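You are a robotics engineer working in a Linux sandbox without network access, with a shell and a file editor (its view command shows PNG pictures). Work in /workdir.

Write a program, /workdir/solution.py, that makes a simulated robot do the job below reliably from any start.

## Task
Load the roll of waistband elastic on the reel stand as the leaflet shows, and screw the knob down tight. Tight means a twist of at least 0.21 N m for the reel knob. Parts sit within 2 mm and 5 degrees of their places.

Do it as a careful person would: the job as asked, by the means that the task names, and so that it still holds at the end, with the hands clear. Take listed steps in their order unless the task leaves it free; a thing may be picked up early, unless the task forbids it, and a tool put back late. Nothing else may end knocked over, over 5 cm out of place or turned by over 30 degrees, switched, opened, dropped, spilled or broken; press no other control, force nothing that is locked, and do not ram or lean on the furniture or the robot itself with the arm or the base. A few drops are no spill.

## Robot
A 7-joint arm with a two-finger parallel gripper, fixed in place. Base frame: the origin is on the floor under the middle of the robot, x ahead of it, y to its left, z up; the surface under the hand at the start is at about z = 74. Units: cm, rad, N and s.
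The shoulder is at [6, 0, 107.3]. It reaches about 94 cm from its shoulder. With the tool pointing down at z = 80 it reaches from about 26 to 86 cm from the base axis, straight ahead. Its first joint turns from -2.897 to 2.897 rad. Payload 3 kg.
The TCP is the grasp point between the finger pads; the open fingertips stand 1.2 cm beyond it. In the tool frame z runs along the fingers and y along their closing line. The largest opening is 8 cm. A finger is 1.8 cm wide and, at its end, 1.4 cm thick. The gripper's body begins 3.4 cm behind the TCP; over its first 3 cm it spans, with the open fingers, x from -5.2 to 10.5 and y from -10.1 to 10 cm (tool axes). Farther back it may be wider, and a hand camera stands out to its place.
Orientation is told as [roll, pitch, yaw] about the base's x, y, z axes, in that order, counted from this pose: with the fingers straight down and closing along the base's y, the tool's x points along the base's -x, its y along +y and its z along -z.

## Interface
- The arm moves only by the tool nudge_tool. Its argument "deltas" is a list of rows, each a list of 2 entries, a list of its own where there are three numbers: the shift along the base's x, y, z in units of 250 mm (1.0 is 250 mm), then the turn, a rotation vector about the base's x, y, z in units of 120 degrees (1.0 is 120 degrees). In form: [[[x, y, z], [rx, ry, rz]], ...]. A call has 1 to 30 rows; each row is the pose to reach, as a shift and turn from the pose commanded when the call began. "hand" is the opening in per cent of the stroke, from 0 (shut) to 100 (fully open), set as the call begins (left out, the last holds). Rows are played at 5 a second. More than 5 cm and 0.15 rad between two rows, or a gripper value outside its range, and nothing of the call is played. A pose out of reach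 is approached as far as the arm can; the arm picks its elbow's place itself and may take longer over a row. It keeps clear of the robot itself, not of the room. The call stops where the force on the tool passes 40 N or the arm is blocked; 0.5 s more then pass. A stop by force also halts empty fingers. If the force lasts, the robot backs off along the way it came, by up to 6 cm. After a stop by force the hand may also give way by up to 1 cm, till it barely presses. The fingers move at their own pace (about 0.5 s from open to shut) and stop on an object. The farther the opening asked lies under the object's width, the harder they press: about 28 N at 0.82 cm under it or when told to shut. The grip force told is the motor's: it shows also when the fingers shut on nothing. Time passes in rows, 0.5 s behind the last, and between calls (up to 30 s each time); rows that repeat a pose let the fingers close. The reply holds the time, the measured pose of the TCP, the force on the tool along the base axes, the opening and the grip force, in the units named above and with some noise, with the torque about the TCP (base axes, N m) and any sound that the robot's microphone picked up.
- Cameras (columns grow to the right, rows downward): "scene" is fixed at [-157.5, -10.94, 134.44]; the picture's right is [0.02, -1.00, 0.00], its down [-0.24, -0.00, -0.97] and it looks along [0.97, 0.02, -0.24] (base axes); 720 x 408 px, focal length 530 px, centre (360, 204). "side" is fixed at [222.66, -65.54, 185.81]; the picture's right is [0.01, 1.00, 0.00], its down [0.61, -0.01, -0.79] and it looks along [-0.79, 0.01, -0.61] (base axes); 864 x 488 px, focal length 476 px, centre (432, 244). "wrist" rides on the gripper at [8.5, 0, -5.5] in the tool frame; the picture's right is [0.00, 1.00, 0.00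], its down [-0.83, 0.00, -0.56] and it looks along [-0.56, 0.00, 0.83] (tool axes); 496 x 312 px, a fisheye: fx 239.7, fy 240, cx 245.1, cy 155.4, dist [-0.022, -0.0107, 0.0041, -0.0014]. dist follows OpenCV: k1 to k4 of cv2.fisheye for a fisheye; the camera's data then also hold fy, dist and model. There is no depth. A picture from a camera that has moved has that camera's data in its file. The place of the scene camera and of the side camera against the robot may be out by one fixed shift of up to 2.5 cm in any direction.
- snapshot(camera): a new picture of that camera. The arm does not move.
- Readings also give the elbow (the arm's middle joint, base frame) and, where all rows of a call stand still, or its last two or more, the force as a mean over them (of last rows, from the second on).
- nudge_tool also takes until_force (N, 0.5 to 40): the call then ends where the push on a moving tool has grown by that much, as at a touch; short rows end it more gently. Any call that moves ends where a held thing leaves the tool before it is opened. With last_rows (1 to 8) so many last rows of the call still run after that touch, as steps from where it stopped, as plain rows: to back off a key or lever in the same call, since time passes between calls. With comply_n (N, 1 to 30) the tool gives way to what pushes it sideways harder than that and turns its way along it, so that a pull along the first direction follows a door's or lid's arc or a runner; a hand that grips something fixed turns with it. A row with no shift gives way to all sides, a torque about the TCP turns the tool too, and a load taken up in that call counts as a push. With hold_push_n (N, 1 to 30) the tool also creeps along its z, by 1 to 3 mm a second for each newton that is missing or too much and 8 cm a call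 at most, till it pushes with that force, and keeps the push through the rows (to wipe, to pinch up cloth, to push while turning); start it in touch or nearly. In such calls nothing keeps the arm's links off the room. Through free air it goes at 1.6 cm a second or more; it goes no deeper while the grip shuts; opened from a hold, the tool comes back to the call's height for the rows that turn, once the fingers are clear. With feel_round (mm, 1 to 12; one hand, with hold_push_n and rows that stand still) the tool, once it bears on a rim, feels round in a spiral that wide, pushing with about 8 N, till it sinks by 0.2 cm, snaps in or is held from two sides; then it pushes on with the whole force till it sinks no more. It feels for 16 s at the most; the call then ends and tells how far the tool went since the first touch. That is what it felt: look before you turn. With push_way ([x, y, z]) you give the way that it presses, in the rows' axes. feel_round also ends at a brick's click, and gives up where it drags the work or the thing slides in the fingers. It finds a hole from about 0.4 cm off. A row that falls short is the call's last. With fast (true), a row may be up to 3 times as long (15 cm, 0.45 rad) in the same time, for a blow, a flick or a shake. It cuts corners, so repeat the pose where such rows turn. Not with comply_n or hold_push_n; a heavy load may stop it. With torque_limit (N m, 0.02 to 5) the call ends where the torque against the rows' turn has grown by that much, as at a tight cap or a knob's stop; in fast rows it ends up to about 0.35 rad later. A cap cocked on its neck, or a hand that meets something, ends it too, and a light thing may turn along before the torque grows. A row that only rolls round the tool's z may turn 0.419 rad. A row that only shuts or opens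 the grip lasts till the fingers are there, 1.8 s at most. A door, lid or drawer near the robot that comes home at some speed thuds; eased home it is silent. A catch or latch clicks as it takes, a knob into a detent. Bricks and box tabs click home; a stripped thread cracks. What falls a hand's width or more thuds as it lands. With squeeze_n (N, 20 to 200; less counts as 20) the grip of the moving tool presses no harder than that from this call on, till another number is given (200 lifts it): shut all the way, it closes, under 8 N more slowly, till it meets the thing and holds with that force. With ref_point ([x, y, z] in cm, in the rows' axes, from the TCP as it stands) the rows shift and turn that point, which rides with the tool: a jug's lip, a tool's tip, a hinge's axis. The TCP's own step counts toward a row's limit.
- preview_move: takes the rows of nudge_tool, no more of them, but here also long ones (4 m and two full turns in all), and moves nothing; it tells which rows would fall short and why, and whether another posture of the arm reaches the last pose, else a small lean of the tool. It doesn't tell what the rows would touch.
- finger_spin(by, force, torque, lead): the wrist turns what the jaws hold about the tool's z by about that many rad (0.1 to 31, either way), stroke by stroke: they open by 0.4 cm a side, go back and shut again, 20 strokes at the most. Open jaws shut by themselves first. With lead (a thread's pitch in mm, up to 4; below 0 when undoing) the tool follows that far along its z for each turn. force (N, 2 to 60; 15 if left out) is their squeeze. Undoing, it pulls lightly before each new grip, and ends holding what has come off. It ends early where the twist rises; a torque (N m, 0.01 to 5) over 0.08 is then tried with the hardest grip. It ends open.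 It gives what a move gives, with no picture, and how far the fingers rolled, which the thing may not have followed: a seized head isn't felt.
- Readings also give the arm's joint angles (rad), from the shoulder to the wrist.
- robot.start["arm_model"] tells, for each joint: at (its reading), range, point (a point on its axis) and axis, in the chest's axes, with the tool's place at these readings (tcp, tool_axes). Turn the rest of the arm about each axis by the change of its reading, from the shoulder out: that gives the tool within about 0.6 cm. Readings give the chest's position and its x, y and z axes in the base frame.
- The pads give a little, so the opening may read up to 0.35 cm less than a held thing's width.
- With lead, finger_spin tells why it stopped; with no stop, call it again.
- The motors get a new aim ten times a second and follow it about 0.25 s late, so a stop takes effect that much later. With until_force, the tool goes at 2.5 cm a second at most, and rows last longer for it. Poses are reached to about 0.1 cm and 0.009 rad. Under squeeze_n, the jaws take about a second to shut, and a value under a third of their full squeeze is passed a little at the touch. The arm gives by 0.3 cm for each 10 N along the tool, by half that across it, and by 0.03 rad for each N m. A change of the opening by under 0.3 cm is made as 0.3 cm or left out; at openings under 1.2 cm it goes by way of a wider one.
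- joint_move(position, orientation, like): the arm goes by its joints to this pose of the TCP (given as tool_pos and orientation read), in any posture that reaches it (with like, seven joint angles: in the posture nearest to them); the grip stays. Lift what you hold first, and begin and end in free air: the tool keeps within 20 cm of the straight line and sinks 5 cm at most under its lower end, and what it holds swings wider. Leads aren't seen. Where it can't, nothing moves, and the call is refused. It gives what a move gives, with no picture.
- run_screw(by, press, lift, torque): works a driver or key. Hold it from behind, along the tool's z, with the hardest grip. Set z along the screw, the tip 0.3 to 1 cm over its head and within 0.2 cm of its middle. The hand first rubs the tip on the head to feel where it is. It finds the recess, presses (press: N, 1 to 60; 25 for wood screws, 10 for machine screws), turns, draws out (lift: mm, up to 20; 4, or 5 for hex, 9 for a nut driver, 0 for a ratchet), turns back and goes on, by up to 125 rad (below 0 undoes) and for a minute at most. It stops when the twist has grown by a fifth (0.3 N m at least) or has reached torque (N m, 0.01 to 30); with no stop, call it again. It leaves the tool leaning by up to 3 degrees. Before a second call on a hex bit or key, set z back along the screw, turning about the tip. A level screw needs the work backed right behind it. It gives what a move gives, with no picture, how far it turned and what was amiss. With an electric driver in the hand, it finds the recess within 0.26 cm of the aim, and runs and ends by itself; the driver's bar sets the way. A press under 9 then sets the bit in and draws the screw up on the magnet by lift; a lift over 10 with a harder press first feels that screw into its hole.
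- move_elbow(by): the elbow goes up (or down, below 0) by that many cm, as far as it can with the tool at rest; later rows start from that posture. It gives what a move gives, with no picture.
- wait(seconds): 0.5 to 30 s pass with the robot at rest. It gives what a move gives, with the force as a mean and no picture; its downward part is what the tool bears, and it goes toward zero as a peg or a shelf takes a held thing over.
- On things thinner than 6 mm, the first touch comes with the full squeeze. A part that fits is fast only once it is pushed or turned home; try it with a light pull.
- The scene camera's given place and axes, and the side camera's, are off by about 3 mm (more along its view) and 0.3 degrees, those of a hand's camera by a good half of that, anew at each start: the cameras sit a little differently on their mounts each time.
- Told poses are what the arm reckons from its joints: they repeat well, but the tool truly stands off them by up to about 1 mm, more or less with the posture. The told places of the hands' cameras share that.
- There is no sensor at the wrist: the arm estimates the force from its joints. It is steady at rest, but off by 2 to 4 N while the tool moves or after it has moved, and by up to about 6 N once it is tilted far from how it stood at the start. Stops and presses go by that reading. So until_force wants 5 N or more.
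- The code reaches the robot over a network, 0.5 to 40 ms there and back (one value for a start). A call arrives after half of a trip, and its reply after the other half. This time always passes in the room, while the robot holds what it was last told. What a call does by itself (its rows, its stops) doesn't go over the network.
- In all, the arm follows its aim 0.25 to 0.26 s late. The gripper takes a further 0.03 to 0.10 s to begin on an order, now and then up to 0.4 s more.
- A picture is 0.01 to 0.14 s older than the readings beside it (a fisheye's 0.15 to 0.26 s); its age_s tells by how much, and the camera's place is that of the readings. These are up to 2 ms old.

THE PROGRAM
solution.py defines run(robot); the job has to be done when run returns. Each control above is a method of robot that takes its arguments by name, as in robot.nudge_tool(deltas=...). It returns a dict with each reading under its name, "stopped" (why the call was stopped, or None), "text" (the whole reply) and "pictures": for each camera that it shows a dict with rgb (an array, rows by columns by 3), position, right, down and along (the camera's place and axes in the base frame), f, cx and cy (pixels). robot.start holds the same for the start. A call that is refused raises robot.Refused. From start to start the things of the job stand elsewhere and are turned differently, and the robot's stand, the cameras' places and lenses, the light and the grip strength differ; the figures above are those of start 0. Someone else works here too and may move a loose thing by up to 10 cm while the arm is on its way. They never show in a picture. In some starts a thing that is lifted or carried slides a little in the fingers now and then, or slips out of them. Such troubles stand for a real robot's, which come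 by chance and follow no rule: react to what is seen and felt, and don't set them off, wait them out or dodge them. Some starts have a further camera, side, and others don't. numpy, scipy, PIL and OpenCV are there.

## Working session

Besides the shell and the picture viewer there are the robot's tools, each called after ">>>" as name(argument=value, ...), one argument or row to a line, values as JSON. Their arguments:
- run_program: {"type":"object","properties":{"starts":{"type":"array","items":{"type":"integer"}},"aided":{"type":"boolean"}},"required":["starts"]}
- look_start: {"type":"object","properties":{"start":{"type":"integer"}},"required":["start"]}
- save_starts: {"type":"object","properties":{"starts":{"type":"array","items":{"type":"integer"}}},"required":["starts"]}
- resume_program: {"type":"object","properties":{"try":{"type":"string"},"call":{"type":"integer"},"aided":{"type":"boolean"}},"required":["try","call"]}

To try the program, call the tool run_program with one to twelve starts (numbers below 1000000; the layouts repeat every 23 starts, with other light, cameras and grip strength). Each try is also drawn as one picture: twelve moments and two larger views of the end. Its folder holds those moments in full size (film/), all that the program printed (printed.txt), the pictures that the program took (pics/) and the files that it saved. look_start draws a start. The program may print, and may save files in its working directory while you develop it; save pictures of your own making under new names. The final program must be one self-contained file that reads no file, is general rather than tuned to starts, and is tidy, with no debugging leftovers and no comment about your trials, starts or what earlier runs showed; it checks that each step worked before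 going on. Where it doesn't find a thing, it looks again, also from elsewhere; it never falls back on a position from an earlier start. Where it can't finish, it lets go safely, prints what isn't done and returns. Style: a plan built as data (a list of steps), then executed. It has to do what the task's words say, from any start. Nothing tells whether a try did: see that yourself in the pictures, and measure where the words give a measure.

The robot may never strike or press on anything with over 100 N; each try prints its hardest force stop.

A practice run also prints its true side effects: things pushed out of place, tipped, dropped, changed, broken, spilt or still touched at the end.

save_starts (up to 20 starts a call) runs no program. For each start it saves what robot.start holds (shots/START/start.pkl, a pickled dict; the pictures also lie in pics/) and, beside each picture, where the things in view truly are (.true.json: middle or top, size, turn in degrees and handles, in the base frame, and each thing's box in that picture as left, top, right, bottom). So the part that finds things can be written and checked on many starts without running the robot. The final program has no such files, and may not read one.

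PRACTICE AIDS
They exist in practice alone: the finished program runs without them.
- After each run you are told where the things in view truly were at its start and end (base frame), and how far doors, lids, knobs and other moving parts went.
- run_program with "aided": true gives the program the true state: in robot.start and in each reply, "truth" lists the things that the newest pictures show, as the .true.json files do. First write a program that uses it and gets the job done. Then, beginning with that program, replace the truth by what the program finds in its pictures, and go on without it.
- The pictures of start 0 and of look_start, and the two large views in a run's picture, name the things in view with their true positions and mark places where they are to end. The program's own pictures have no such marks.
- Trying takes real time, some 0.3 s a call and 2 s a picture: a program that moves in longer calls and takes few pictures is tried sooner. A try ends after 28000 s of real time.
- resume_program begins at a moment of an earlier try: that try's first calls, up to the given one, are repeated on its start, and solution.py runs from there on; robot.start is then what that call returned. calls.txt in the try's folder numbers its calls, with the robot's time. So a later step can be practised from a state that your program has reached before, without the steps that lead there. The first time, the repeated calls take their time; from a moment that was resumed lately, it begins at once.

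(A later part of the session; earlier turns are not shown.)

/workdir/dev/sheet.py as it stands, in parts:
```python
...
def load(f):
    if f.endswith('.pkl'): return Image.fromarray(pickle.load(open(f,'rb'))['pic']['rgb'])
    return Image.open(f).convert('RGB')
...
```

```bash
cd /workdir; ls; ls dev; cat dev/base.py; cat dev/geo.py
```

```text
dev
pics
runs
shots
solution.py
start0
tab.py
base.py
geo.py
meas.py
sheet.py
import numpy as np, pickle
from scipy.spatial.transform import Rotation as Rot
R0 = np.diag([-1., 1., -1.])
def pose_of(r):
    return np.array(r['tool_pos'], float), Rot.from_euler('xyz', r['orientation']).as_matrix() @ R0
def frame(yaw, lean=0.0, side=0.0):
    return (Rot.from_euler('z', yaw) * Rot.from_euler('y', -lean) * Rot.from_euler('x', side)).as_matrix() @ R0
class Arm:
    def __init__(s, robot):
        s.robot = robot; s.r = robot.start; s.n = 0; s.sync(); s.T = {}; s.upd(robot.start)
    def upd(s, r):
        for t in r.get('truth') or []: s.T[t['name']] = t
    def sync(s): s.p, s.R = pose_of(s.r)
    def rows(s, p, R, step=4.0, turn=0.12):
        d = np.array(p, float) - s.p
        w = Rot.from_matrix(R @ s.R.T).as_rotvec()
        n = int(max(1, np.ceil(np.linalg.norm(d) / step), np.ceil(np.linalg.norm(w) / turn)))
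        return [(d * k / n, w * k / n) for k in range(1, n + 1)]
    def go(s, p, R=None, step=4.0, hold=0, **kw):
        R = s.R if R is None else R
        while True:
            rows = s.rows(p, R, step)
            last = len(rows) + hold <= 30
            rows = rows + [rows[-1]] * hold if last else rows[:26]
            s.r = s.robot.nudge_tool(deltas=[[list(d / 25), list(w / np.radians(120))] for d, w in rows], **kw)
            s.p = s.p + rows[-1][0]; s.R = Rot.from_rotvec(rows[-1][1]).as_matrix() @ s.R
            if s.r['stopped'] or np.linalg.norm(s.p - s.r['tool_pos']) > 0.4 or 'hold_push_n' in kw: s.sync(); break
            if last: break
        s.show('go %s %s' % (np.round(p, 2), kw))
        return s.r
    def show(s, tag):
        s.upd(s.r)
        known = ('stopped', 'text', 'clock', 'tool_pos', 'orientation', 'force', 'torque', 'finger_gap', 'grasp_force', 'joint angles', 'elbow', "joints allow a turn about the tool's z of", 'chest position', 'chest axes', 'truth', 'pictures', 'mean force')
        print(tag, '->', s.r['tool_pos'], s.r['orientation'], 'F', s.r['force'], 'M', s.r['torque'], 'gap', s.r['finger_gap'], s.r['grasp_force'], 'stop', s.r['stopped'], 't', s.r['clock'], {k: v for k, v in s.r.items() if k not in known})
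    def hand(s, cm, n=4, **kw):
        return s.go(s.p, hold=n - 1, hand=cm / 8 * 100, **kw)
    def snap(s, tag='', cam='wrist'):
        r = s.robot.snapshot(camera=cam); s.upd(r)
        pickle.dump(dict(pic=r['pictures'][cam], truth=r.get('truth'), state={k: v for k, v in s.r.items() if k not in ('pictures',)}), open('snap_%03d_%s.pkl' % (s.n, tag), 'wb'))
        s.n += 1
        return r
    def tell(s, *names):
        for n in names: t = s.T[n]; print('   ', n, t['centre'], 'yaw', t['yaw'], 'tilt', t['tilt'], t['foot_top_z'])
import numpy as np, pickle, cv2
class Cam:
    def __init__(s, pic):
        s.rgb = pic['rgb']; s.pos = np.array(pic['position'], float)
        s.R = np.array([pic['right'], pic['down'], pic['along']], float)
        s.f = np.array([pic['f'], pic.get('fy', pic['f'])]); s.c = np.array([pic['cx'], pic['cy']])
        s.k = np.array(pic['dist']) if pic.get('model') == 'fisheye' else None
    def project(s, P):
        q = (np.asarray(P, float) - s.pos) @ s.R.T
        if s.k is None: return q[..., :2] / q[..., 2:] * s.f + s.c
        r = np.maximum(np.hypot(q[..., 0], q[..., 1]), 1e-9); t = np.arctan2(r, q[..., 2]); t2 = t * t
        d = t * (1 + t2 * (s.k[0] + t2 * (s.k[1] + t2 * (s.k[2] + t2 * s.k[3]))))
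        return q[..., :2] * (d / r)[..., None] * s.f + s.c
def circle(c, r, n=200):
    a = np.linspace(0, 2 * np.pi, n)
    return np.array(c) + np.c_[r * np.cos(a), r * np.sin(a), 0 * a]
def ortho(cam, c, z, half, res=0.02):
    g = np.arange(-half, half, res)
    X, Y = np.meshgrid(g, g, indexing='ij')
    uv = cam.project(np.stack([c[0] + X, c[1] + Y, z + 0 * X], -1)).astype(np.float32)
    return cv2.remap(cam.rgb, uv[..., 0], uv[..., 1], cv2.INTER_CUBIC)
def side(cam, c, z0, z1, half, res=0.01):
    d = np.array(c[:2]) - cam.pos[:2]; d /= np.linalg.norm(d); e = np.array([-d[1], d[0]])
    Z, U = np.meshgrid(np.arange(z1, z0, -res), np.arange(-half, half, res), indexing='ij')
    uv = cam.project(np.stack([c[0] + U * e[0], c[1] + U * e[1], Z], -1)).astype(np.float32)
    return cv2.remap(cam.rgb, uv[..., 0], uv[..., 1], cv2.INTER_CUBIC)
def load(f):
    d = pickle.load(open(f, 'rb')); return Cam(d['pic']), {t['name']: t for t in d['truth'] or []}, d['state']
```

```bash
cd /workdir; cat dev/meas.py; cat dev/sheet.py; cat tab.py; cat solution.py | tail -80
```

```text
import sys; sys.path.insert(0,'/workdir/dev')
from geo import *
import glob, copy
from scipy.spatial.transform import Rotation as Rot
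from scipy.optimize import least_squares
from scipy.ndimage import gaussian_filter1d
def corrected(cam, x):
    c = copy.copy(cam); c.pos = cam.pos + x[:3] @ cam.R; c.R = Rot.from_rotvec(x[3:6]).as_matrix() @ cam.R; return c
def arc(cam, c, r, h, mode, n=72):
    a = np.arange(n) * 2 * np.pi / n
    e = np.c_[np.cos(a), np.sin(a), 0 * a]
    P = np.array([c[0], c[1], c[2] + h]) + r * e
    v = cam.pos - P; facing = (v * e).sum(1) / np.linalg.norm(v, axis=1)
    keep = {'all': facing < 9, 'far': facing < -0.05, 'near': facing > 0.05}[mode]
    return e[keep]
def edges(cam, P, e, L):
    uv = cam.project(P); t = cam.project(P + 0.01 * np.c_[-e[:, 1], e[:, 0], e[:, 2]]) - uv; t /= np.linalg.norm(t, axis=1)[:, None]
    n = np.c_[t[:, 1], -t[:, 0]]; n *= np.sign(((cam.project(P + 0.01 * e) - uv) * n).sum(1))[:, None]
    s = np.arange(-L - 2, L + 2.01, 0.25)
    img = cam.rgb.astype(np.float32)
    prof = 0
    for k in (-1.5, -.5, .5, 1.5):
        q = (uv[:, None] + s[None, :, None] * n[:, None] + k * t[:, None]).astype(np.float32)
        prof = prof + cv2.remap(img, q[..., 0], q[..., 1], cv2.INTER_CUBIC) / 4
    g = np.linalg.norm(gaussian_filter1d(prof, 2.5, axis=1, order=1), axis=2)[:, 8:-8]; s = s[8:-8]
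    i = np.clip(g.argmax(1), 1, len(s) - 2); k = np.arange(len(g))
    a, b, c = g[k, i - 1], g[k, i], g[k, i + 1]
    off = s[i] + 0.25 * np.clip(0.5 * (a - c) / np.minimum(a - 2 * b + c, -1e-9), -1, 1)
    ok = (uv[:, 0] > 5) & (uv[:, 0] < 490) & (uv[:, 1] > 5) & (uv[:, 1] < 215) & (np.abs(off) < L - .3)
    return uv + off[:, None] * n, n, ok, b
RINGS = {'lower flange': [[7, .3, 'far'], [7, 0, 'near'], [.54, 2.6, 'all']], 'upper flange': [[7, .3, 'far'], [7, 0, 'near'], [.54, 2.1, 'all']]}
def gather(views, x, C, RINGS, L):
    obs = []
    for cam0, name in views:
        cam = corrected(cam0, x)
        for j, (r, h, mode) in enumerate(RINGS[name]):
            e = arc(cam, C[name], r, h, mode, 120 if r > 3 else 36)
            if len(e) < 3: continue
            q, n, ok, st = edges(cam, C[name] + [0, 0, h] + r * e, e, L)
            obs.append((cam0, name, j, e[ok], q[ok], n[ok]))
    return obs
def resid(obs, x, C, RINGS):
    return [((corrected(cam, x).project(C[name] + [0, 0, RINGS[name][j][1]] + RINGS[name][j][0] * e) - q) * n).sum(1) for cam, name, j, e, q, n in obs]
if __name__ == '__main__':
    views = []; C = {}
    for f in sorted(glob.glob(sys.argv[1] + '/snap_*flange*')):
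        cam, T, st = load(f); name = 'lower flange' if 'lower' in f else 'upper flange'
        views.append((cam, name)); C[name] = np.array(T[name]['centre'][:2] + [74.8])
    C0 = copy.deepcopy(C); x = np.zeros(6); names = list(C)
    for L in (8, 5, 3, 2, 2):
        obs = gather(views, x, C, RINGS, L)
        def unpack(p):
            R = copy.deepcopy(RINGS)
            for i, n in enumerate(names):
                R[n][0][0] = R[n][1][0] = p[12]; R[n][0][1] = p[13]; R[n][1][1] = p[14]; R[n][2][0] = p[15 + i]
            return p[:6], {n: p[6 + 3 * i:9 + 3 * i] for i, n in enumerate(names)}, R
        p0 = np.r_[x, np.concatenate([C[n] for n in names]), RINGS[names[0]][0][0], RINGS[names[0]][0][1], RINGS[names[0]][1][1], RINGS[names[0]][2][0], RINGS[names[1]][2][0]]
        s = least_squares(lambda p: np.concatenate(resid(obs, *unpack(p))), p0, loss='cauchy', f_scale=0.3)
        x, C, RINGS = unpack(s.x)
        print(L, np.round(x[:3], 3), np.round(np.degrees(x[3:]), 3), [np.round(C[n] - C0[n], 3) for n in names], np.round(s.x[12:], 3), np.median(np.abs(s.fun)))
    for o, r in zip(obs, resid(obs, x, C, RINGS)): print(o[1], o[2], len(r), np.round([np.mean(r), np.std(r)], 2))
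    np.save(sys.argv[1] + '/cal.npy', x)
import sys, pickle, glob, numpy as np
from PIL import Image
def load(f):
    if f.endswith('.pkl'): return Image.fromarray(pickle.load(open(f,'rb'))['pic']['rgb'])
    return Image.open(f).convert('RGB')
out, cols, scale, rot = sys.argv[1], int(sys.argv[2]), float(sys.argv[3]), int(sys.argv[4])
ims=[load(f) for f in sys.argv[5:]]
ims=[i.rotate(rot).resize((int(i.width*scale),int(i.height*scale)),Image.LANCZOS) for i in ims]
w,h=ims[0].size
W=Image.new('RGB',(w*cols,h*((len(ims)+cols-1)//cols)))
for i,m in enumerate(ims): W.paste(m,((i%cols)*w,(i//cols)*h))
W.save(out)
import pickle, json, glob, numpy as np
for s in range(40):
    d=pickle.load(open(f'shots/{s}/start.pkl','rb'))
    th={}
    for f in glob.glob(f'shots/{s}/pics/*.true.json'):
        for t in json.load(open(f))['things']: th[t['name']]=t
    print(s, 'tcp',d['tool_pos'], d['orientation'], 'chest',d['chest position'], list(d['pictures']), 'q',d['joint angles'])
    for n,t in th.items(): print('     ',n,t['centre'],t['size'],t['yaw'],t['tilt'],t['foot_top_z'], 'r=%.1f'%np.hypot(t['centre'][0]-6,t['centre'][1]))
import numpy as np, pickle
from scipy.spatial.transform import Rotation as Rot
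R0 = np.diag([-1., 1., -1.])
def pose_of(r):
    return np.array(r['tool_pos'], float), Rot.from_euler('xyz', r['orientation']).as_matrix() @ R0
def frame(yaw, lean=0.0, side=0.0):
    return (Rot.from_euler('z', yaw) * Rot.from_euler('y', -lean) * Rot.from_euler('x', side)).as_matrix() @ R0
class Arm:
    def __init__(s, robot):
        s.robot = robot; s.r = robot.start; s.n = 0; s.sync(); s.T = {}; s.upd(robot.start)
    def upd(s, r):
        for t in r.get('truth') or []: s.T[t['name']] = t
    def sync(s): s.p, s.R = pose_of(s.r)
    def rows(s, p, R, step=4.0, turn=0.12):
        d = np.array(p, float) - s.p
        w = Rot.from_matrix(R @ s.R.T).as_rotvec()
        n = int(max(1, np.ceil(np.linalg.norm(d) / step), np.ceil(np.linalg.norm(w) / turn)))
        return [(d * k / n, w * k / n) for k in range(1, n + 1)]
    def go(s, p, R=None, step=4.0, hold=0, **kw):
        R = s.R if R is None else R
        while True:
            rows = s.rows(p, R, step)
            last = len(rows) + hold <= 30
            rows = rows + [rows[-1]] * hold if last else rows[:26]
            s.r = s.robot.nudge_tool(deltas=[[list(d / 25), list(w / np.radians(120))] for d, w in rows], **kw)
            s.p = s.p + rows[-1][0]; s.R = Rot.from_rotvec(rows[-1][1]).as_matrix() @ s.R
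            if s.r['stopped'] or np.linalg.norm(s.p - s.r['tool_pos']) > 0.4 or 'hold_push_n' in kw: s.sync(); break
            if last: break
        s.show('go %s %s' % (np.round(p, 2), kw))
        return s.r
    def show(s, tag):
        s.upd(s.r)
        known = ('stopped', 'text', 'clock', 'tool_pos', 'orientation', 'force', 'torque', 'finger_gap', 'grasp_force', 'joint angles', 'elbow', "joints allow a turn about the tool's z of", 'chest position', 'chest axes', 'truth', 'pictures', 'mean force')
        print(tag, '->', s.r['tool_pos'], s.r['orientation'], 'F', s.r['force'], 'M', s.r['torque'], 'gap', s.r['finger_gap'], s.r['grasp_force'], 'stop', s.r['stopped'], 't', s.r['clock'], {k: v for k, v in s.r.items() if k not in known})
    def hand(s, cm, n=4, **kw):
        return s.go(s.p, hold=n - 1, hand=cm / 8 * 100, **kw)
    def snap(s, tag='', cam='wrist'):
        r = s.robot.snapshot(camera=cam); s.upd(r)
        pickle.dump(dict(pic=r['pictures'][cam], truth=r.get('truth'), state={k: v for k, v in s.r.items() if k not in ('pictures',)}), open('snap_%03d_%s.pkl' % (s.n, tag), 'wb'))
        s.n += 1
        return r
    def tell(s, *names):
        for n in names: t = s.T[n]; print('   ', n, t['centre'], 'yaw', t['yaw'], 'tilt', t['tilt'], t['foot_top_z'])
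def run(robot):
    a = Arm(robot); T = a.T; a.snap('first')
    def yaws(): return [(n[5:8], T[n]['yaw'], T[n]['centre'], T[n]['foot_top_z'][1]) for n in ('reel knob', 'reel stand', 'upper flange')]
    def roll(by, step=0.4, hold=0, **kw):
        n = int(np.ceil(abs(by) / step))
        rows = [[[0, 0, 0], [0, 0, -by * k / n / np.radians(120)]] for k in range(1, n + 1)]
        a.r = robot.nudge_tool(deltas=rows + [rows[-1]] * hold, **kw)
        a.R = Rot.from_rotvec([0, 0, -by]).as_matrix() @ a.R
        if a.r['stopped']: a.sync()
        a.show('roll %.2f %s' % (by, kw)); print('      q', a.r['joint angles'], a.r.get("joints allow a turn about the tool's z of"), yaws())
    def grip(cm, dz=0):
        a.go(a.p + [0, 0, dz], hand=cm / 8 * 100)
    roll(1.85 - a.r['joint angles'][6], hold_push_n=4)
    z = a.p[2]
    for k in range(12):
        grip(4.4)
        roll(-3.2 - a.r['joint angles'][6])
        a.go([*a.p[:2], T['reel knob']['foot_top_z'][1] - 0.1], hand=0, hold=3)
        roll(1.85 - a.r['joint angles'][6], torque_limit=0.15)
        if a.r['stopped']: break
    a.snap('seat')
    grip(4.4); roll(-2.5 - a.r['joint angles'][6])
    a.go([*a.p[:2], T['reel knob']['foot_top_z'][1] - 0.1], hand=0, hold=3)
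    for k in range(30):
        roll(0.04 if k < 20 else 0.1)
        if abs(a.r['torque'][2]) > 1.3: break
    a.snap('end')
    grip(6); a.go(a.p + [0, 0, 6]); a.snap('end'); print(yaws())
```

```bash
cd /workdir; ls runs; ls runs/007_start20 | head -80; cat runs/007_start20/calls.txt | tail -20; python3 tab.py | head -170 | cut -c1-170
```

```text
002_start1
004_start5
005_start20
006_start20
007_start20
008_start20
calls.txt
film
film.png
pics
printed.txt
snap_000_first.pkl
snap_001_feel.pkl
snap_002_down.pkl
snap_003_open.pkl
snap_004_done.pkl
snap_005_pre.pkl
snap_006_pre.pkl
snap_007_pre.pkl
snap_008_pre.pkl
snap_009_held.pkl
snap_010_above.pkl
snap_011_near.pkl
snap_012_down.pkl
snap_013_open.pkl
snap_014_done.pkl
snap_015_pre.pkl
snap_016_pre.pkl
snap_017_pre.pkl
snap_018_pre.pkl
snap_019_held.pkl
snap_020_above.pkl
snap_021_near.pkl
snap_022_down.pkl
snap_023_spun.pkl
snap_024_spun.pkl
snap_025_spun.pkl
snap_026_end.pkl
solution.py
91 100.7 s nudge_tool
92 100.7 s snapshot
93 102.5 s nudge_tool
94 104.5 s nudge_tool
95 106.0 s nudge_tool
96 106.0 s snapshot
97 108.3 s nudge_tool
98 108.3 s snapshot
99 109.8 s nudge_tool
100 109.9 s snapshot
101 111.6 s nudge_tool
102 111.6 s snapshot
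103 173.9 s finger_spin
104 173.9 s snapshot
105 235.0 s finger_spin
106 235.0 s snapshot
107 269.0 s finger_spin
108 269.1 s snapshot
109 270.4 s nudge_tool
110 270.4 s snapshot
0 tcp [-14.26, 36.57, 111.39] [0.0, -0.002, 0.0] chest [-0.01, 0.0, 107.3] ['scene', 'wrist', 'side'] q [0.962, -0.764, 0.911, 2.36, 0.593, 1.354, 1.569]
      reel stand [23.8, 65.2, 78.4] [14.4, 14.4, 8.8] -11.0 0 [74.0, 82.8] r=67.6
      lower flange [-2.0, 56.4, 76.1] [14.0, 14.0, 2.6] -128.0 0 [74.8, 77.4] r=57.0
      reel core [38.5, 61.2, 76.0] [5.0, 5.0, 2.5] 166.0 0 [74.8, 77.3] r=69.3
      elastic roll [40.8, 73.5, 76.0] [11.1, 11.1, 2.5] -87.0 0 [74.8, 77.3] r=81.3
      upper flange [4.5, 75.5, 75.8] [14.0, 14.0, 2.1] 0.0 0 [74.8, 76.9] r=75.5
      reel knob [47.0, 63.1, 75.8] [3.2, 3.2, 2.1] -144.0 0 [74.8, 76.9] r=75.3
1 tcp [-18.93, 44.67, 109.26] [0.0, 0.0, 0.002] chest [0.01, -0.01, 107.29] ['scene', 'wrist', 'side'] q [0.333, -1.213, 1.208, 2.058, 1.082, 1.7, 1.316]
      reel stand [24.4, 69.8, 78.4] [14.4, 14.4, 8.8] 0.0 0 [74.0, 82.8] r=72.2
      lower flange [-2.5, 60.8, 76.1] [14.0, 14.0, 2.6] 42.0 0 [74.8, 77.4] r=61.4
      reel core [39.3, 67.0, 76.0] [5.0, 5.0, 2.5] 121.0 0 [74.8, 77.3] r=74.8
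      elastic roll [41.2, 80.5, 76.0] [11.1, 11.1, 2.5] 25.0 0 [74.8, 77.3] r=87.9
      upper flange [4.5, 80.5, 75.8] [14.0, 14.0, 2.1] 0.0 0 [74.8, 76.9] r=80.5
      reel knob [47.6, 65.9, 75.8] [3.2, 3.2, 2.1] -177.0 0 [74.8, 76.9] r=77.9
2 tcp [39.22, -20.65, 106.88] [0.002, 0.002, 0.0] chest [0.0, -0.0, 107.3] ['scene', 'wrist', 'side'] q [-0.215, -0.503, -0.318, 2.555, -0.173, 1.075, -0.412]
      reel stand [63.9, -25.1, 78.4] [14.4, 14.4, 8.8] -94.0 0 [74.0, 82.8] r=63.1
      lower flange [59.5, -4.5, 76.1] [14.0, 14.0, 2.6] -90.0 0 [74.8, 77.4] r=53.7
      reel core [58.5, -41.0, 76.0] [5.0, 5.0, 2.5] -90.0 0 [74.8, 77.3] r=66.6
      elastic roll [73.0, -54.1, 75.9] [11.1, 11.1, 2.5] 166.0 7 [73.8, 78.0] r=86.1
      upper flange [75.5, -4.5, 75.8] [14.0, 14.0, 2.1] -90.0 0 [74.8, 76.9] r=69.6
      reel knob [60.4, -48.5, 75.8] [3.2, 3.2, 2.1] 8.0 0 [74.8, 76.9] r=72.9
3 tcp [48.13, 5.99, 104.07] [0.0, 0.0, 0.0] chest [0.0, -0.0, 107.3] ['scene', 'wrist', 'side'] q [0.127, -0.332, 0.014, 2.508, 0.005, 0.965, 0.138]
      reel stand [58.6, -23.5, 78.4] [14.4, 14.4, 8.8] -97.0 0 [74.0, 82.8] r=57.6
      lower flange [52.5, 3.9, 76.1] [14.0, 14.0, 2.6] -94.0 0 [74.8, 77.4] r=46.7
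      reel core [54.8, -38.4, 76.0] [5.0, 5.0, 2.5] 67.0 0 [74.8, 77.3] r=62.1
      elastic roll [66.1, -51.3, 76.0] [11.1, 11.1, 2.5] -72.0 0 [74.8, 77.3] r=79.0
      upper flange [70.5, -4.5, 75.8] [14.0, 14.0, 2.1] -90.0 0 [74.8, 76.9] r=64.7
      reel knob [53.0, -46.8, 75.8] [3.2, 3.2, 2.1] -93.0 0 [74.8, 76.9] r=66.3
      flange board [62.5, -4.5, 74.4] [17.0, 31.0, 0.8] -90.0 0 [74.0, 74.8] r=56.7
4 tcp [39.83, 9.89, 110.45] [0.002, 0.0, 0.002] chest [0.0, 0.0, 107.29] ['scene', 'wrist', 'side'] q [0.267, -0.642, 0.014, 2.588, 0.01, 1.196, 0.274]
      reel stand [63.4, -32.1, 78.4] [14.4, 14.4, 8.8] -89.0 0 [74.0, 82.8] r=65.8
      lower flange [50.9, -10.4, 76.1] [14.0, 14.0, 2.6] -97.0 0 [74.8, 77.4] r=46.1
      reel core [53.4, -47.8, 76.0] [5.0, 5.0, 2.5] -92.0 0 [74.8, 77.3] r=67.3
      elastic roll [70.1, -60.3, 76.0] [11.1, 11.1, 2.5] -30.0 0 [74.8, 77.3] r=88.0
      upper flange [69.4, -6.6, 75.8] [14.0, 14.0, 2.1] -88.0 0 [74.8, 76.9] r=63.7
      reel knob [53.6, -57.6, 75.8] [3.2, 3.2, 2.1] -89.0 0 [74.8, 76.9] r=74.7
5 tcp [40.45, -28.16, 107.75] [0.002, 0.002, 0.0] chest [-0.0, 0.0, 107.29] ['scene', 'wrist', 'side'] q [0.208, -0.466, -0.817, 2.375, -0.368, 1.127, -0.389]
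      reel stand [63.7, -24.6, 78.4] [14.4, 14.4, 8.8] -84.0 0 [74.0, 82.8] r=62.7
      lower flange [50.4, -2.8, 76.1] [14.0, 14.0, 2.6] -72.0 0 [74.8, 77.4] r=44.5
      reel core [53.5, -41.0, 76.0] [5.0, 5.0, 2.5] -90.0 0 [74.8, 77.3] r=62.7
      elastic roll [69.5, -46.6, 76.0] [11.1, 11.1, 2.5] -68.0 0 [74.8, 77.3] r=78.8
      upper flange [70.5, -4.5, 75.8] [14.0, 14.0, 2.1] -90.0 0 [74.8, 76.9] r=64.7
      reel knob [53.5, -49.0, 75.8] [3.2, 3.2, 2.1] -90.0 0 [74.8, 76.9] r=68.2
      elastic board [61.0, -44.5, 74.4] [17.0, 26.0, 0.8] -90.0 0 [74.0, 74.8] r=70.7
6 tcp [12.07, 50.25, 104.78] [0.0, 0.0, 0.0] chest [-0.01, -0.0, 107.3] ['scene', 'wrist', 'side'] q [1.335, -0.098, 0.113, 2.246, 0.014, 0.993, 1.44]
      reel stand [30.0, 67.7, 78.4] [14.4, 14.4, 8.8] -11.0 0 [74.0, 82.8] r=71.8
      lower flange [9.5, 59.5, 76.1] [14.0, 14.0, 2.6] 0.0 0 [74.8, 77.4] r=59.6
      reel core [46.0, 59.7, 76.0] [5.0, 5.0, 2.5] -49.0 0 [74.8, 77.3] r=71.9
      elastic roll [57.0, 71.6, 76.0] [11.1, 11.1, 2.5] 168.0 0 [74.8, 77.3] r=87.9
      upper flange [9.5, 75.5, 75.8] [14.0, 14.0, 2.1] 0.0 0 [74.8, 76.9] r=75.6
      reel knob [54.0, 58.5, 75.8] [3.2, 3.2, 2.1] 0.0 0 [74.8, 76.9] r=75.7
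      flange board [9.5, 67.5, 74.4] [17.0, 31.0, 0.8] 0.0 0 [74.0, 74.8] r=67.6
7 tcp [35.38, 33.04, 108.5] [0.0, 0.0, -0.002] chest [0.01, 0.01, 107.3] ['scene', 'wrist', 'side'] q [0.843, -0.328, 0.0, 2.386, 0.0, 1.084, 0.845]
      reel stand [27.8, 64.9, 78.4] [14.4, 14.4, 8.8] 1.0 0 [74.0, 82.8] r=68.5
      lower flange [9.1, 56.7, 76.1] [14.0, 14.0, 2.6] 172.0 0 [74.8, 77.4] r=56.8
      reel core [43.5, 60.6, 76.0] [5.0, 5.0, 2.5] -71.0 0 [74.8, 77.3] r=71.3
      elastic roll [57.2, 71.9, 76.0] [11.1, 11.1, 2.5] 171.0 0 [74.8, 77.3] r=88.3
      upper flange [9.5, 75.5, 75.8] [14.0, 14.0, 2.1] 0.0 0 [74.8, 76.9] r=75.6
      reel knob [51.8, 60.9, 75.8] [3.2, 3.2, 2.1] 63.0 0 [74.8, 76.9] r=76.2
8 tcp [49.87, -1.05, 110.88] [0.0, -0.002, 0.0] chest [-0.02, -0.0, 107.3] ['scene', 'wrist', 'side'] q [-0.005, -0.358, -0.016, 2.351, -0.007, 1.147, -0.019]
      reel stand [62.8, -34.9, 78.4] [14.4, 14.4, 8.8] -82.0 0 [74.0, 82.8] r=66.7
      lower flange [54.5, -14.5, 76.1] [14.0, 14.0, 2.6] -90.0 0 [74.8, 77.4] r=50.6
      reel core [53.3, -51.4, 76.0] [5.0, 5.0, 2.5] -92.0 0 [74.8, 77.3] r=69.9
      elastic roll [64.0, -62.5, 76.0] [11.1, 11.1, 2.5] -162.0 0 [74.8, 77.3] r=85.3
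      upper flange [70.5, -14.5, 75.8] [14.0, 14.0, 2.1] -90.0 0 [74.8, 76.9] r=66.1
      reel knob [53.0, -59.4, 75.8] [3.2, 3.2, 2.1] -92.0 0 [74.8, 76.9] r=75.7
      flange board [62.5, -14.5, 74.4] [17.0, 31.0, 0.8] -90.0 0 [74.0, 74.8] r=58.3
9 tcp [4.54, 39.78, 108.49] [0.0, 0.0, 0.0] chest [-0.0, 0.01, 107.29] ['scene', 'wrist', 'side'] q [1.157, -0.515, 0.41, 2.506, 0.22, 1.124, 1.422]
      reel stand [24.0, 61.3, 78.4] [14.4, 14.4, 8.8] -168.0 0 [74.0, 82.8] r=63.9
      lower flange [-2.2, 56.2, 76.1] [14.0, 14.0, 2.6] 68.0 0 [74.8, 77.4] r=56.8
      reel core [40.8, 60.4, 76.0] [5.0, 5.0, 2.5] -4.0 0 [74.8, 77.3] r=69.7
      elastic roll [53.1, 73.3, 76.0] [11.1, 11.1, 2.5] -6.0 0 [74.8, 77.3] r=87.1
      upper flange [4.5, 75.5, 75.8] [14.0, 14.0, 2.1] 0.0 0 [74.8, 76.9] r=75.5
      reel knob [40.7, 68.1, 75.8] [3.2, 3.2, 2.1] -10.0 0 [74.8, 76.9] r=76.4
      flange board [4.5, 67.5, 74.4] [17.0, 31.0, 0.8] 0.0 0 [74.0, 74.8] r=67.5
10 tcp [-17.13, 45.38, 111.37] [0.0, 0.0, 0.002] chest [0.0, 0.01, 107.29] ['scene', 'wrist', 'side'] q [0.29, -1.197, 1.173, 2.028, 1.056, 1.735, 1.283]
      reel stand [23.4, 74.8, 78.4] [14.4, 14.4, 8.8] -10.0 0 [74.0, 82.8] r=76.8
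      lower flange [2.5, 61.8, 76.1] [14.0, 14.0, 2.6] 145.0 0 [74.8, 77.4] r=61.9
      reel core [38.6, 63.4, 76.0] [5.0, 5.0, 2.5] 165.0 0 [74.8, 77.3] r=71.3
      elastic roll [50.6, 74.5, 76.0] [11.1, 11.1, 2.5] -27.0 0 [74.8, 77.3] r=86.8
      upper flange [3.5, 80.5, 75.8] [14.0, 14.0, 2.1] 1.0 0 [74.8, 76.9] r=80.5
      reel knob [49.0, 63.5, 75.8] [3.2, 3.2, 2.1] 0.0 0 [74.8, 76.9] r=76.7
11 tcp [40.53, -1.18, 103.62] [-0.002, 0.0, -0.002] chest [0.02, 0.02, 107.3] ['scene', 'wrist', 'side'] q [-0.023, -0.6, -0.012, 2.738, -0.009, 1.004, -0.026]
      reel stand [64.1, -35.9, 78.4] [14.4, 14.4, 8.8] -92.0 0 [74.0, 82.8] r=68.3
      lower flange [51.5, -7.1, 76.1] [14.0, 14.0, 2.6] -151.0 0 [74.8, 77.4] r=46.1
      reel core [53.5, -51.0, 76.0] [5.0, 5.0, 2.5] -90.0 0 [74.8, 77.3] r=69.7
      elastic roll [72.5, -58.0, 76.0] [11.1, 11.1, 2.5] -85.0 0 [74.8, 77.3] r=88.2
      upper flange [70.5, -12.8, 75.8] [14.0, 14.0, 2.1] -90.0 0 [74.8, 76.9] r=65.8
      reel knob [53.6, -57.5, 75.8] [3.2, 3.2, 2.1] 78.0 0 [74.8, 76.9] r=74.6
      flange board [62.5, -12.8, 74.4] [17.0, 31.0, 0.8] -90.0 0 [74.0, 74.8] r=57.9
12 tcp [54.63, 6.54, 104.0] [0.0, 0.0, -0.002] chest [-0.01, 0.0, 107.3] ['scene', 'wrist', 'side'] q [0.127, -0.133, 0.007, 2.309, 0.002, 0.965, 0.134]
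      reel stand [62.5, -28.5, 78.4] [14.4, 14.4, 8.8] -83.0 0 [74.0, 82.8] r=63.3
      lower flange [53.1, -1.4, 76.1] [14.0, 14.0, 2.6] -80.0 0 [74.8, 77.4] r=47.1
      reel core [53.2, -43.1, 76.0] [5.0, 5.0, 2.5] 79.0 0 [74.8, 77.3] r=63.9
      elastic roll [68.4, -57.3, 76.0] [11.1, 11.1, 2.5] 97.0 0 [74.8, 77.3] r=84.7
      upper flange [70.5, -9.5, 75.8] [14.0, 14.0, 2.1] -90.0 0 [74.8, 76.9] r=65.2
      reel knob [56.7, -53.3, 75.8] [3.2, 3.2, 2.1] -54.0 0 [74.8, 76.9] r=73.6
      flange board [62.5, -9.5, 74.4] [17.0, 31.0, 0.8] -90.0 0 [74.0, 74.8] r=57.3
13 tcp [54.72, -6.32, 104.63] [0.0, 0.0, 0.0] chest [-0.0, 0.0, 107.3] ['scene', 'wrist', 'side'] q [0.255, -0.15, -0.375, 2.297, -0.065, 0.986, -0.079]
      reel stand [64.8, -40.4, 78.4] [14.4, 14.4, 8.8] -168.0 0 [74.0, 82.8] r=71.3
      lower flange [54.5, -19.5, 76.1] [14.0, 14.0, 2.6] -90.0 0 [74.8, 77.4] r=52.3
      reel core [53.8, -55.6, 76.0] [5.0, 5.0, 2.5] -90.0 0 [74.8, 77.3] r=73.3
      elastic roll [70.4, -61.1, 76.0] [11.1, 11.1, 2.5] -58.0 0 [74.8, 77.3] r=88.8
      upper flange [70.5, -19.5, 75.8] [14.0, 14.0, 2.1] -90.0 0 [74.8, 76.9] r=67.4
      reel knob [55.3, -63.7, 75.8] [3.2, 3.2, 2.1] -53.0 0 [74.8, 76.9] r=80.5
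      flange board [62.5, -19.5, 74.4] [17.0, 31.0, 0.8] -90.0 0 [74.0, 74.8] r=59.8
14 tcp [31.72, -28.5, 108.29] [0.0, 0.0, 0.0] chest [-0.0, 0.04, 107.29] ['scene', 'wrist', 'side'] q [-0.305, -0.585, -0.48, 2.545, -0.284, 1.143, -0.593]
      reel stand [62.6, -39.1, 78.4] [14.4, 14.4, 8.8] -102.0 0 [74.0, 82.8] r=68.8
      lower flange [50.8, -20.7, 76.1] [14.0, 14.0, 2.6] -171.0 0 [74.8, 77.4] r=49.4
      reel core [53.5, -56.0, 76.0] [5.0, 5.0, 2.5] -90.0 0 [74.8, 77.3] r=73.4
      elastic roll [71.4, -56.1, 76.0] [11.1, 11.1, 2.5] 82.0 0 [74.8, 77.3] r=86.2
      upper flange [70.5, -19.5, 75.8] [14.0, 14.0, 2.1] -90.0 0 [74.8, 76.9] r=67.4
      reel knob [53.5, -64.0, 75.8] [3.2, 3.2, 2.1] -90.0 0 [74.8, 76.9] r=79.7
15 tcp [32.27, -26.72, 111.01] [0.0, 0.0, 0.0] chest [0.0, 0.0, 107.31] ['scene', 'wrist', 'side'] q [-0.569, -0.579, -0.195, 2.52, -0.115, 1.196, -0.691]
      reel stand [58.4, -32.7, 78.4] [14.4, 14.4, 8.8] -89.0 0 [74.0, 82.8] r=61.8
      lower flange [51.6, -5.5, 76.0] [14.0, 14.0, 2.6] -24.0 6 [73.8, 78.3] r=45.9
      reel core [56.3, -49.8, 76.0] [5.0, 5.0, 2.5] -98.0 0 [74.8, 77.3] r=70.8
      elastic roll [67.1, -61.7, 76.0] [11.1, 11.1, 2.5] -133.0 0 [74.8, 77.3] r=86.8
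      upper flange [70.5, -11.5, 75.8] [14.0, 14.0, 2.1] -5.0 0 [74.8, 76.9] r=65.5
      reel knob [63.5, -47.5, 75.8] [3.2, 3.2, 2.1] -129.0 0 [74.8, 76.9] r=74.6
16 tcp [40.7, 5.32, 104.83] [0.0, 0.0, -0.002] chest [0.0, 0.0, 107.32] ['scene', 'wrist', 'side'] q [0.127, -0.595, 0.024, 2.704, 0.016, 1.033, 0.14]
      reel stand [63.9, -20.2, 78.4] [14.4, 14.4, 8.8] 168.0 0 [74.0, 82.8] r=61.3
      lower flange [50.8, 8.6, 76.1] [14.0, 14.0, 2.6] -70.0 0 [74.8, 77.4] r=45.6
      reel core [54.6, -36.8, 76.0] [5.0, 5.0, 2.5] 0.0 0 [74.8, 77.3] r=61.0
      elastic roll [69.1, -47.4, 76.0] [11.1, 11.1, 2.5] 51.0 0 [74.8, 77.3] r=78.9
      upper flange [71.0, -1.5, 75.8] [14.0, 14.0, 2.1] 93.0 0 [74.8, 76.9] r=65.0
      reel knob [53.5, -44.0, 75.8] [3.2, 3.2, 2.1] -90.0 0 [74.8, 76.9] r=64.7
      flange board [62.5, 0.5, 74.4] [17.0, 31.0, 0.8] -90.0 0 [74.0, 74.8] r=56.5
17 tcp [49.97, 5.92, 104.39] [0.0, 0.0, 0.0] chest [-0.0, 0.01, 107.3] ['scene', 'wrist', 'side'] q [0.11, -0.279, 0.024, 2.45, 0.007, 0.972, 0.127]
      reel stand [61.3, -29.7, 78.4] [14.4, 14.4, 8.8] -150.0 0 [74.0, 82.8] r=62.8
      lower flange [51.3, -3.6, 76.1] [14.0, 14.0, 2.6] -167.0 0 [74.8, 77.4] r=45.4
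      reel core [53.5, -46.0, 76.0] [5.0, 5.0, 2.5] -90.0 0 [74.8, 77.3] r=66.1
      elastic roll [65.5, -54.6, 76.0] [11.1, 11.1, 2.5] -78.0 0 [74.8, 77.3] r=80.8
      upper flange [70.5, -9.5, 75.8] [14.0, 14.0, 2.1] -90.0 0 [74.8, 76.9] r=65.2
      reel knob [53.5, -54.0, 75.8] [3.2, 3.2, 2.1] -90.0 0 [74.8, 76.9] r=71.9
      flange board [62.5, -9.5, 74.4] [17.0, 31.0, 0.8] -90.0 0 [74.0, 74.8] r=57.3
18 tcp [31.69, -27.94, 99.57] [-0.002, 0.0, -0.002] chest [0.02, 0.0, 107.31] ['scene', 'wrist', 'side'] q [-0.803, -0.412, -0.024, 2.707, -0.014, 0.845, -0.815]
      reel stand [64.6, -34.5, 78.4] [14.4, 14.4, 8.8] 149.0 0 [74.0, 82.8] r=68.0
      lower flange [51.0, -7.4, 76.1] [14.0, 14.0, 2.6] 122.0 0 [74.8, 77.4] r=45.6
      reel core [53.5, -51.0, 76.0] [5.0, 5.0, 2.5] -90.0 0 [74.8, 77.3] r=69.7
      elastic roll [63.9, -61.5, 76.0] [11.1, 11.1, 2.5] 176.0 0 [74.8, 77.3] r=84.5
      upper flange [70.1, -6.0, 75.8] [14.0, 14.0, 2.1] 2.0 0 [74.8, 76.9] r=64.4
      reel knob [53.5, -59.0, 75.8] [3.2, 3.2, 2.1] -90.0 0 [74.8, 76.9] r=75.7
      flange board [61.6, -14.1, 74.4] [17.0, 31.0, 0.8] -88.0 0 [74.0, 74.8] r=57.4
19 tcp [44.79, -24.74, 100.73] [0.0, 0.0, 0.0] chest [0.0, -0.0, 107.28] ['scene', 'wrist', 'side'] q [0.405, -0.307, -0.955, 2.44, -0.318, 0.909, -0.328]
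      reel stand [58.3, -25.6, 78.4] [14.4, 14.4, 8.8] -91.0 0 [74.0, 82.8] r=58.2
      lower flange [50.4, -5.6, 76.1] [14.0, 14.0, 2.6] 17.0 0 [74.8, 77.4] r=44.8
      reel core [53.5, -41.0, 76.0] [5.0, 5.0, 2.5] -90.0 0 [74.8, 77.3] r=62.7
      elastic roll [67.9, -42.2, 76.0] [11.1, 11.1, 2.5] 74.0 0 [74.8, 77.3] r=74.9
      upper flange [70.9, 4.5, 75.8] [14.0, 14.0, 2.1] -84.0 6 [73.9, 77.7] r=65.1
      reel knob [53.5, -49.0, 75.8] [3.2, 3.2, 2.1] -90.0 0 [74.8, 76.9] r=68.2
      elastic board [61.0, -44.5, 74.4] [17.0, 26.0, 0.8] -90.0 0 [74.0, 74.8] r=70.7
      flange board [62.5, -4.5, 74.4] [17.0, 31.0, 0.8] -90.0 0 [74.0, 74.8] r=56.7
20 tcp [44.35, -19.66, 109.97] [0.0, 0.0, 0.0] chest [0.02, -0.01, 107.3] ['scene', 'wrist', 'side'] q [-0.087, -0.401, -0.351, 2.388, -0.148, 1.136, -0.351]
      reel stand [60.3, -24.1, 78.4] [14.4, 14.4, 8.8] -83.0 0 [74.0, 82.8] r=59.4
      lower flange [50.5, 3.7, 76.1] [14.0, 14.0, 2.6] -19.0 0 [74.8, 77.4] r=44.7
      reel core [53.5, -41.0, 76.0] [5.0, 5.0, 2.5] -90.0 0 [74.8, 77.3] r=62.7
      elastic roll [69.5, -51.2, 76.0] [11.1, 11.1, 2.5] -175.0 0 [74.8, 77.3] r=81.6
      upper flange [70.5, -4.5, 75.8] [14.0, 14.0, 2.1] -90.0 0 [74.8, 76.9] r=64.7
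      reel knob [53.5, -49.0, 75.8] [3.2, 3.2, 2.1] -90.0 0 [74.8, 76.9] r=68.2
      flange board [62.5, -4.5, 74.4] [17.0, 31.0, 0.8] -90.0 0 [74.0, 74.8] r=56.7
21 tcp [38.93, -7.8, 107.46] [0.0, 0.0, -0.002] chest [0.0, -0.02, 107.31] ['scene', 'wrist', 'side'] q [-0.208, -0.672, -0.023, 2.686, -0.016, 1.127, -0.218]
      reel stand [59.7, -26.3, 78.4] [14.4, 14.4, 8.8] -92.0 0 [74.0, 82.8] r=59.8
      lower flange [51.3, 0.8, 76.1] [14.0, 14.0, 2.6] 177.0 0 [74.8, 77.4] r=45.3
      reel core [54.0, -40.8, 76.0] [5.0, 5.0, 2.5] -89.0 0 [74.8, 77.3] r=63.0
      elastic roll [71.5, -44.3, 76.0] [11.1, 11.1, 2.5] -104.0 0 [74.8, 77.3] r=79.1
      upper flange [68.9, 4.2, 75.8] [14.0, 14.0, 2.1] -97.0 7 [73.9, 77.8] r=63.0
      reel knob [60.4, -39.8, 75.8] [3.2, 3.2, 2.1] -168.0 0 [74.8, 76.9] r=67.4
      flange board [62.5, -4.5, 74.4] [17.0, 31.0, 0.8] -90.0 0 [74.0, 74.8] r=56.7
22 tcp [44.96, -18.16, 106.53] [0.0, 0.002, 0.002] chest [0.01, -0.01, 107.28] ['scene', 'wrist', 'side'] q [-0.077, -0.368, -0.339, 2.452, -0.14, 1.044, -0.326]Traceback (most recent call last):
  File "/workdir/tab.py", line 8, in <module>
    for n,t in th.items(): print('     ',n,t['centre'],t['size'],t['yaw'],t['tilt'],t['foot_top_z'], 'r=%.1f'%np.hypot(t['centre'][0]-6,t['centre'][1]))
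                           ~~~~~^^^^^^^^^^^^^^^^^^^^^^^^^^^^^^^^^^^^^^^^^^^^^^^^^^^^^^^^^^^^^^^^^^^^^^^^^^^^^^^^^^^^^^^^^^^^^^^^^^^^^^^^^^^^^^^^^^^^^^^^
BrokenPipeError: [Errno 32] Broken pipe
```

View /workdir/start0/pics/000_wrist.png

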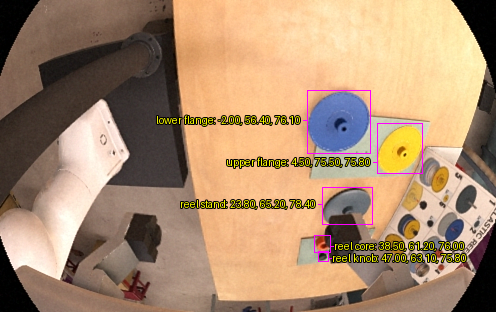

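```bash
cd /workdir; ls runs/006_start20/*.pkl | xargs -n1 basename | tr '\n' ' '; python3 -c "
import numpy as np,glob
for f in glob.glob('runs/*/cal.npy'): x=np.load(f); print(f, x[:3].round(3), np.degrees(x[3:]).round(3))"
cd runs/006_start20; python3 ../../dev/sheet.py /tmp/a.png 4 0.8 0 $(ls snap_*.pkl | head -20)
```

```text
snap_000_over.pkl snap_001_pre.pkl snap_002_grip.pkl snap_003_held.pkl snap_004_above.pkl snap_005_near.pkl snap_006_down.pkl snap_007_open.pkl snap_008_done.pkl snap_009_pre.pkl snap_010_grip.pkl snap_011_held.pkl snap_012_above.pkl snap_013_near.pkl snap_014_down.pkl snap_015_open.pkl snap_016_done.pkl snap_017_pre.pkl snap_018_grip.pkl snap_019_held.pkl snap_020_above.pkl snap_021_near.pkl snap_022_down.pkl snap_023_open.pkl snap_024_done.pkl snap_025_pre.pkl snap_026_grip.pkl snap_027_held.pkl snap_028_above.pkl snap_029_near.pkl snap_030_down.pkl snap_031_open.pkl snap_032_done.pkl snap_033_pre.pkl snap_034_grip.pkl snap_035_held.pkl snap_036_above.pkl snap_037_near.pkl snap_038_down.pkl snap_039_spun.pkl snap_040_end.pkl runs/005_start20/cal.npy [ 0.072 -0.025  0.145] [-0.164  0.083 -0.084]
runs/004_start5/cal.npy [ 36.474  15.789 -26.252] [  0.057   9.672 -14.376]
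```

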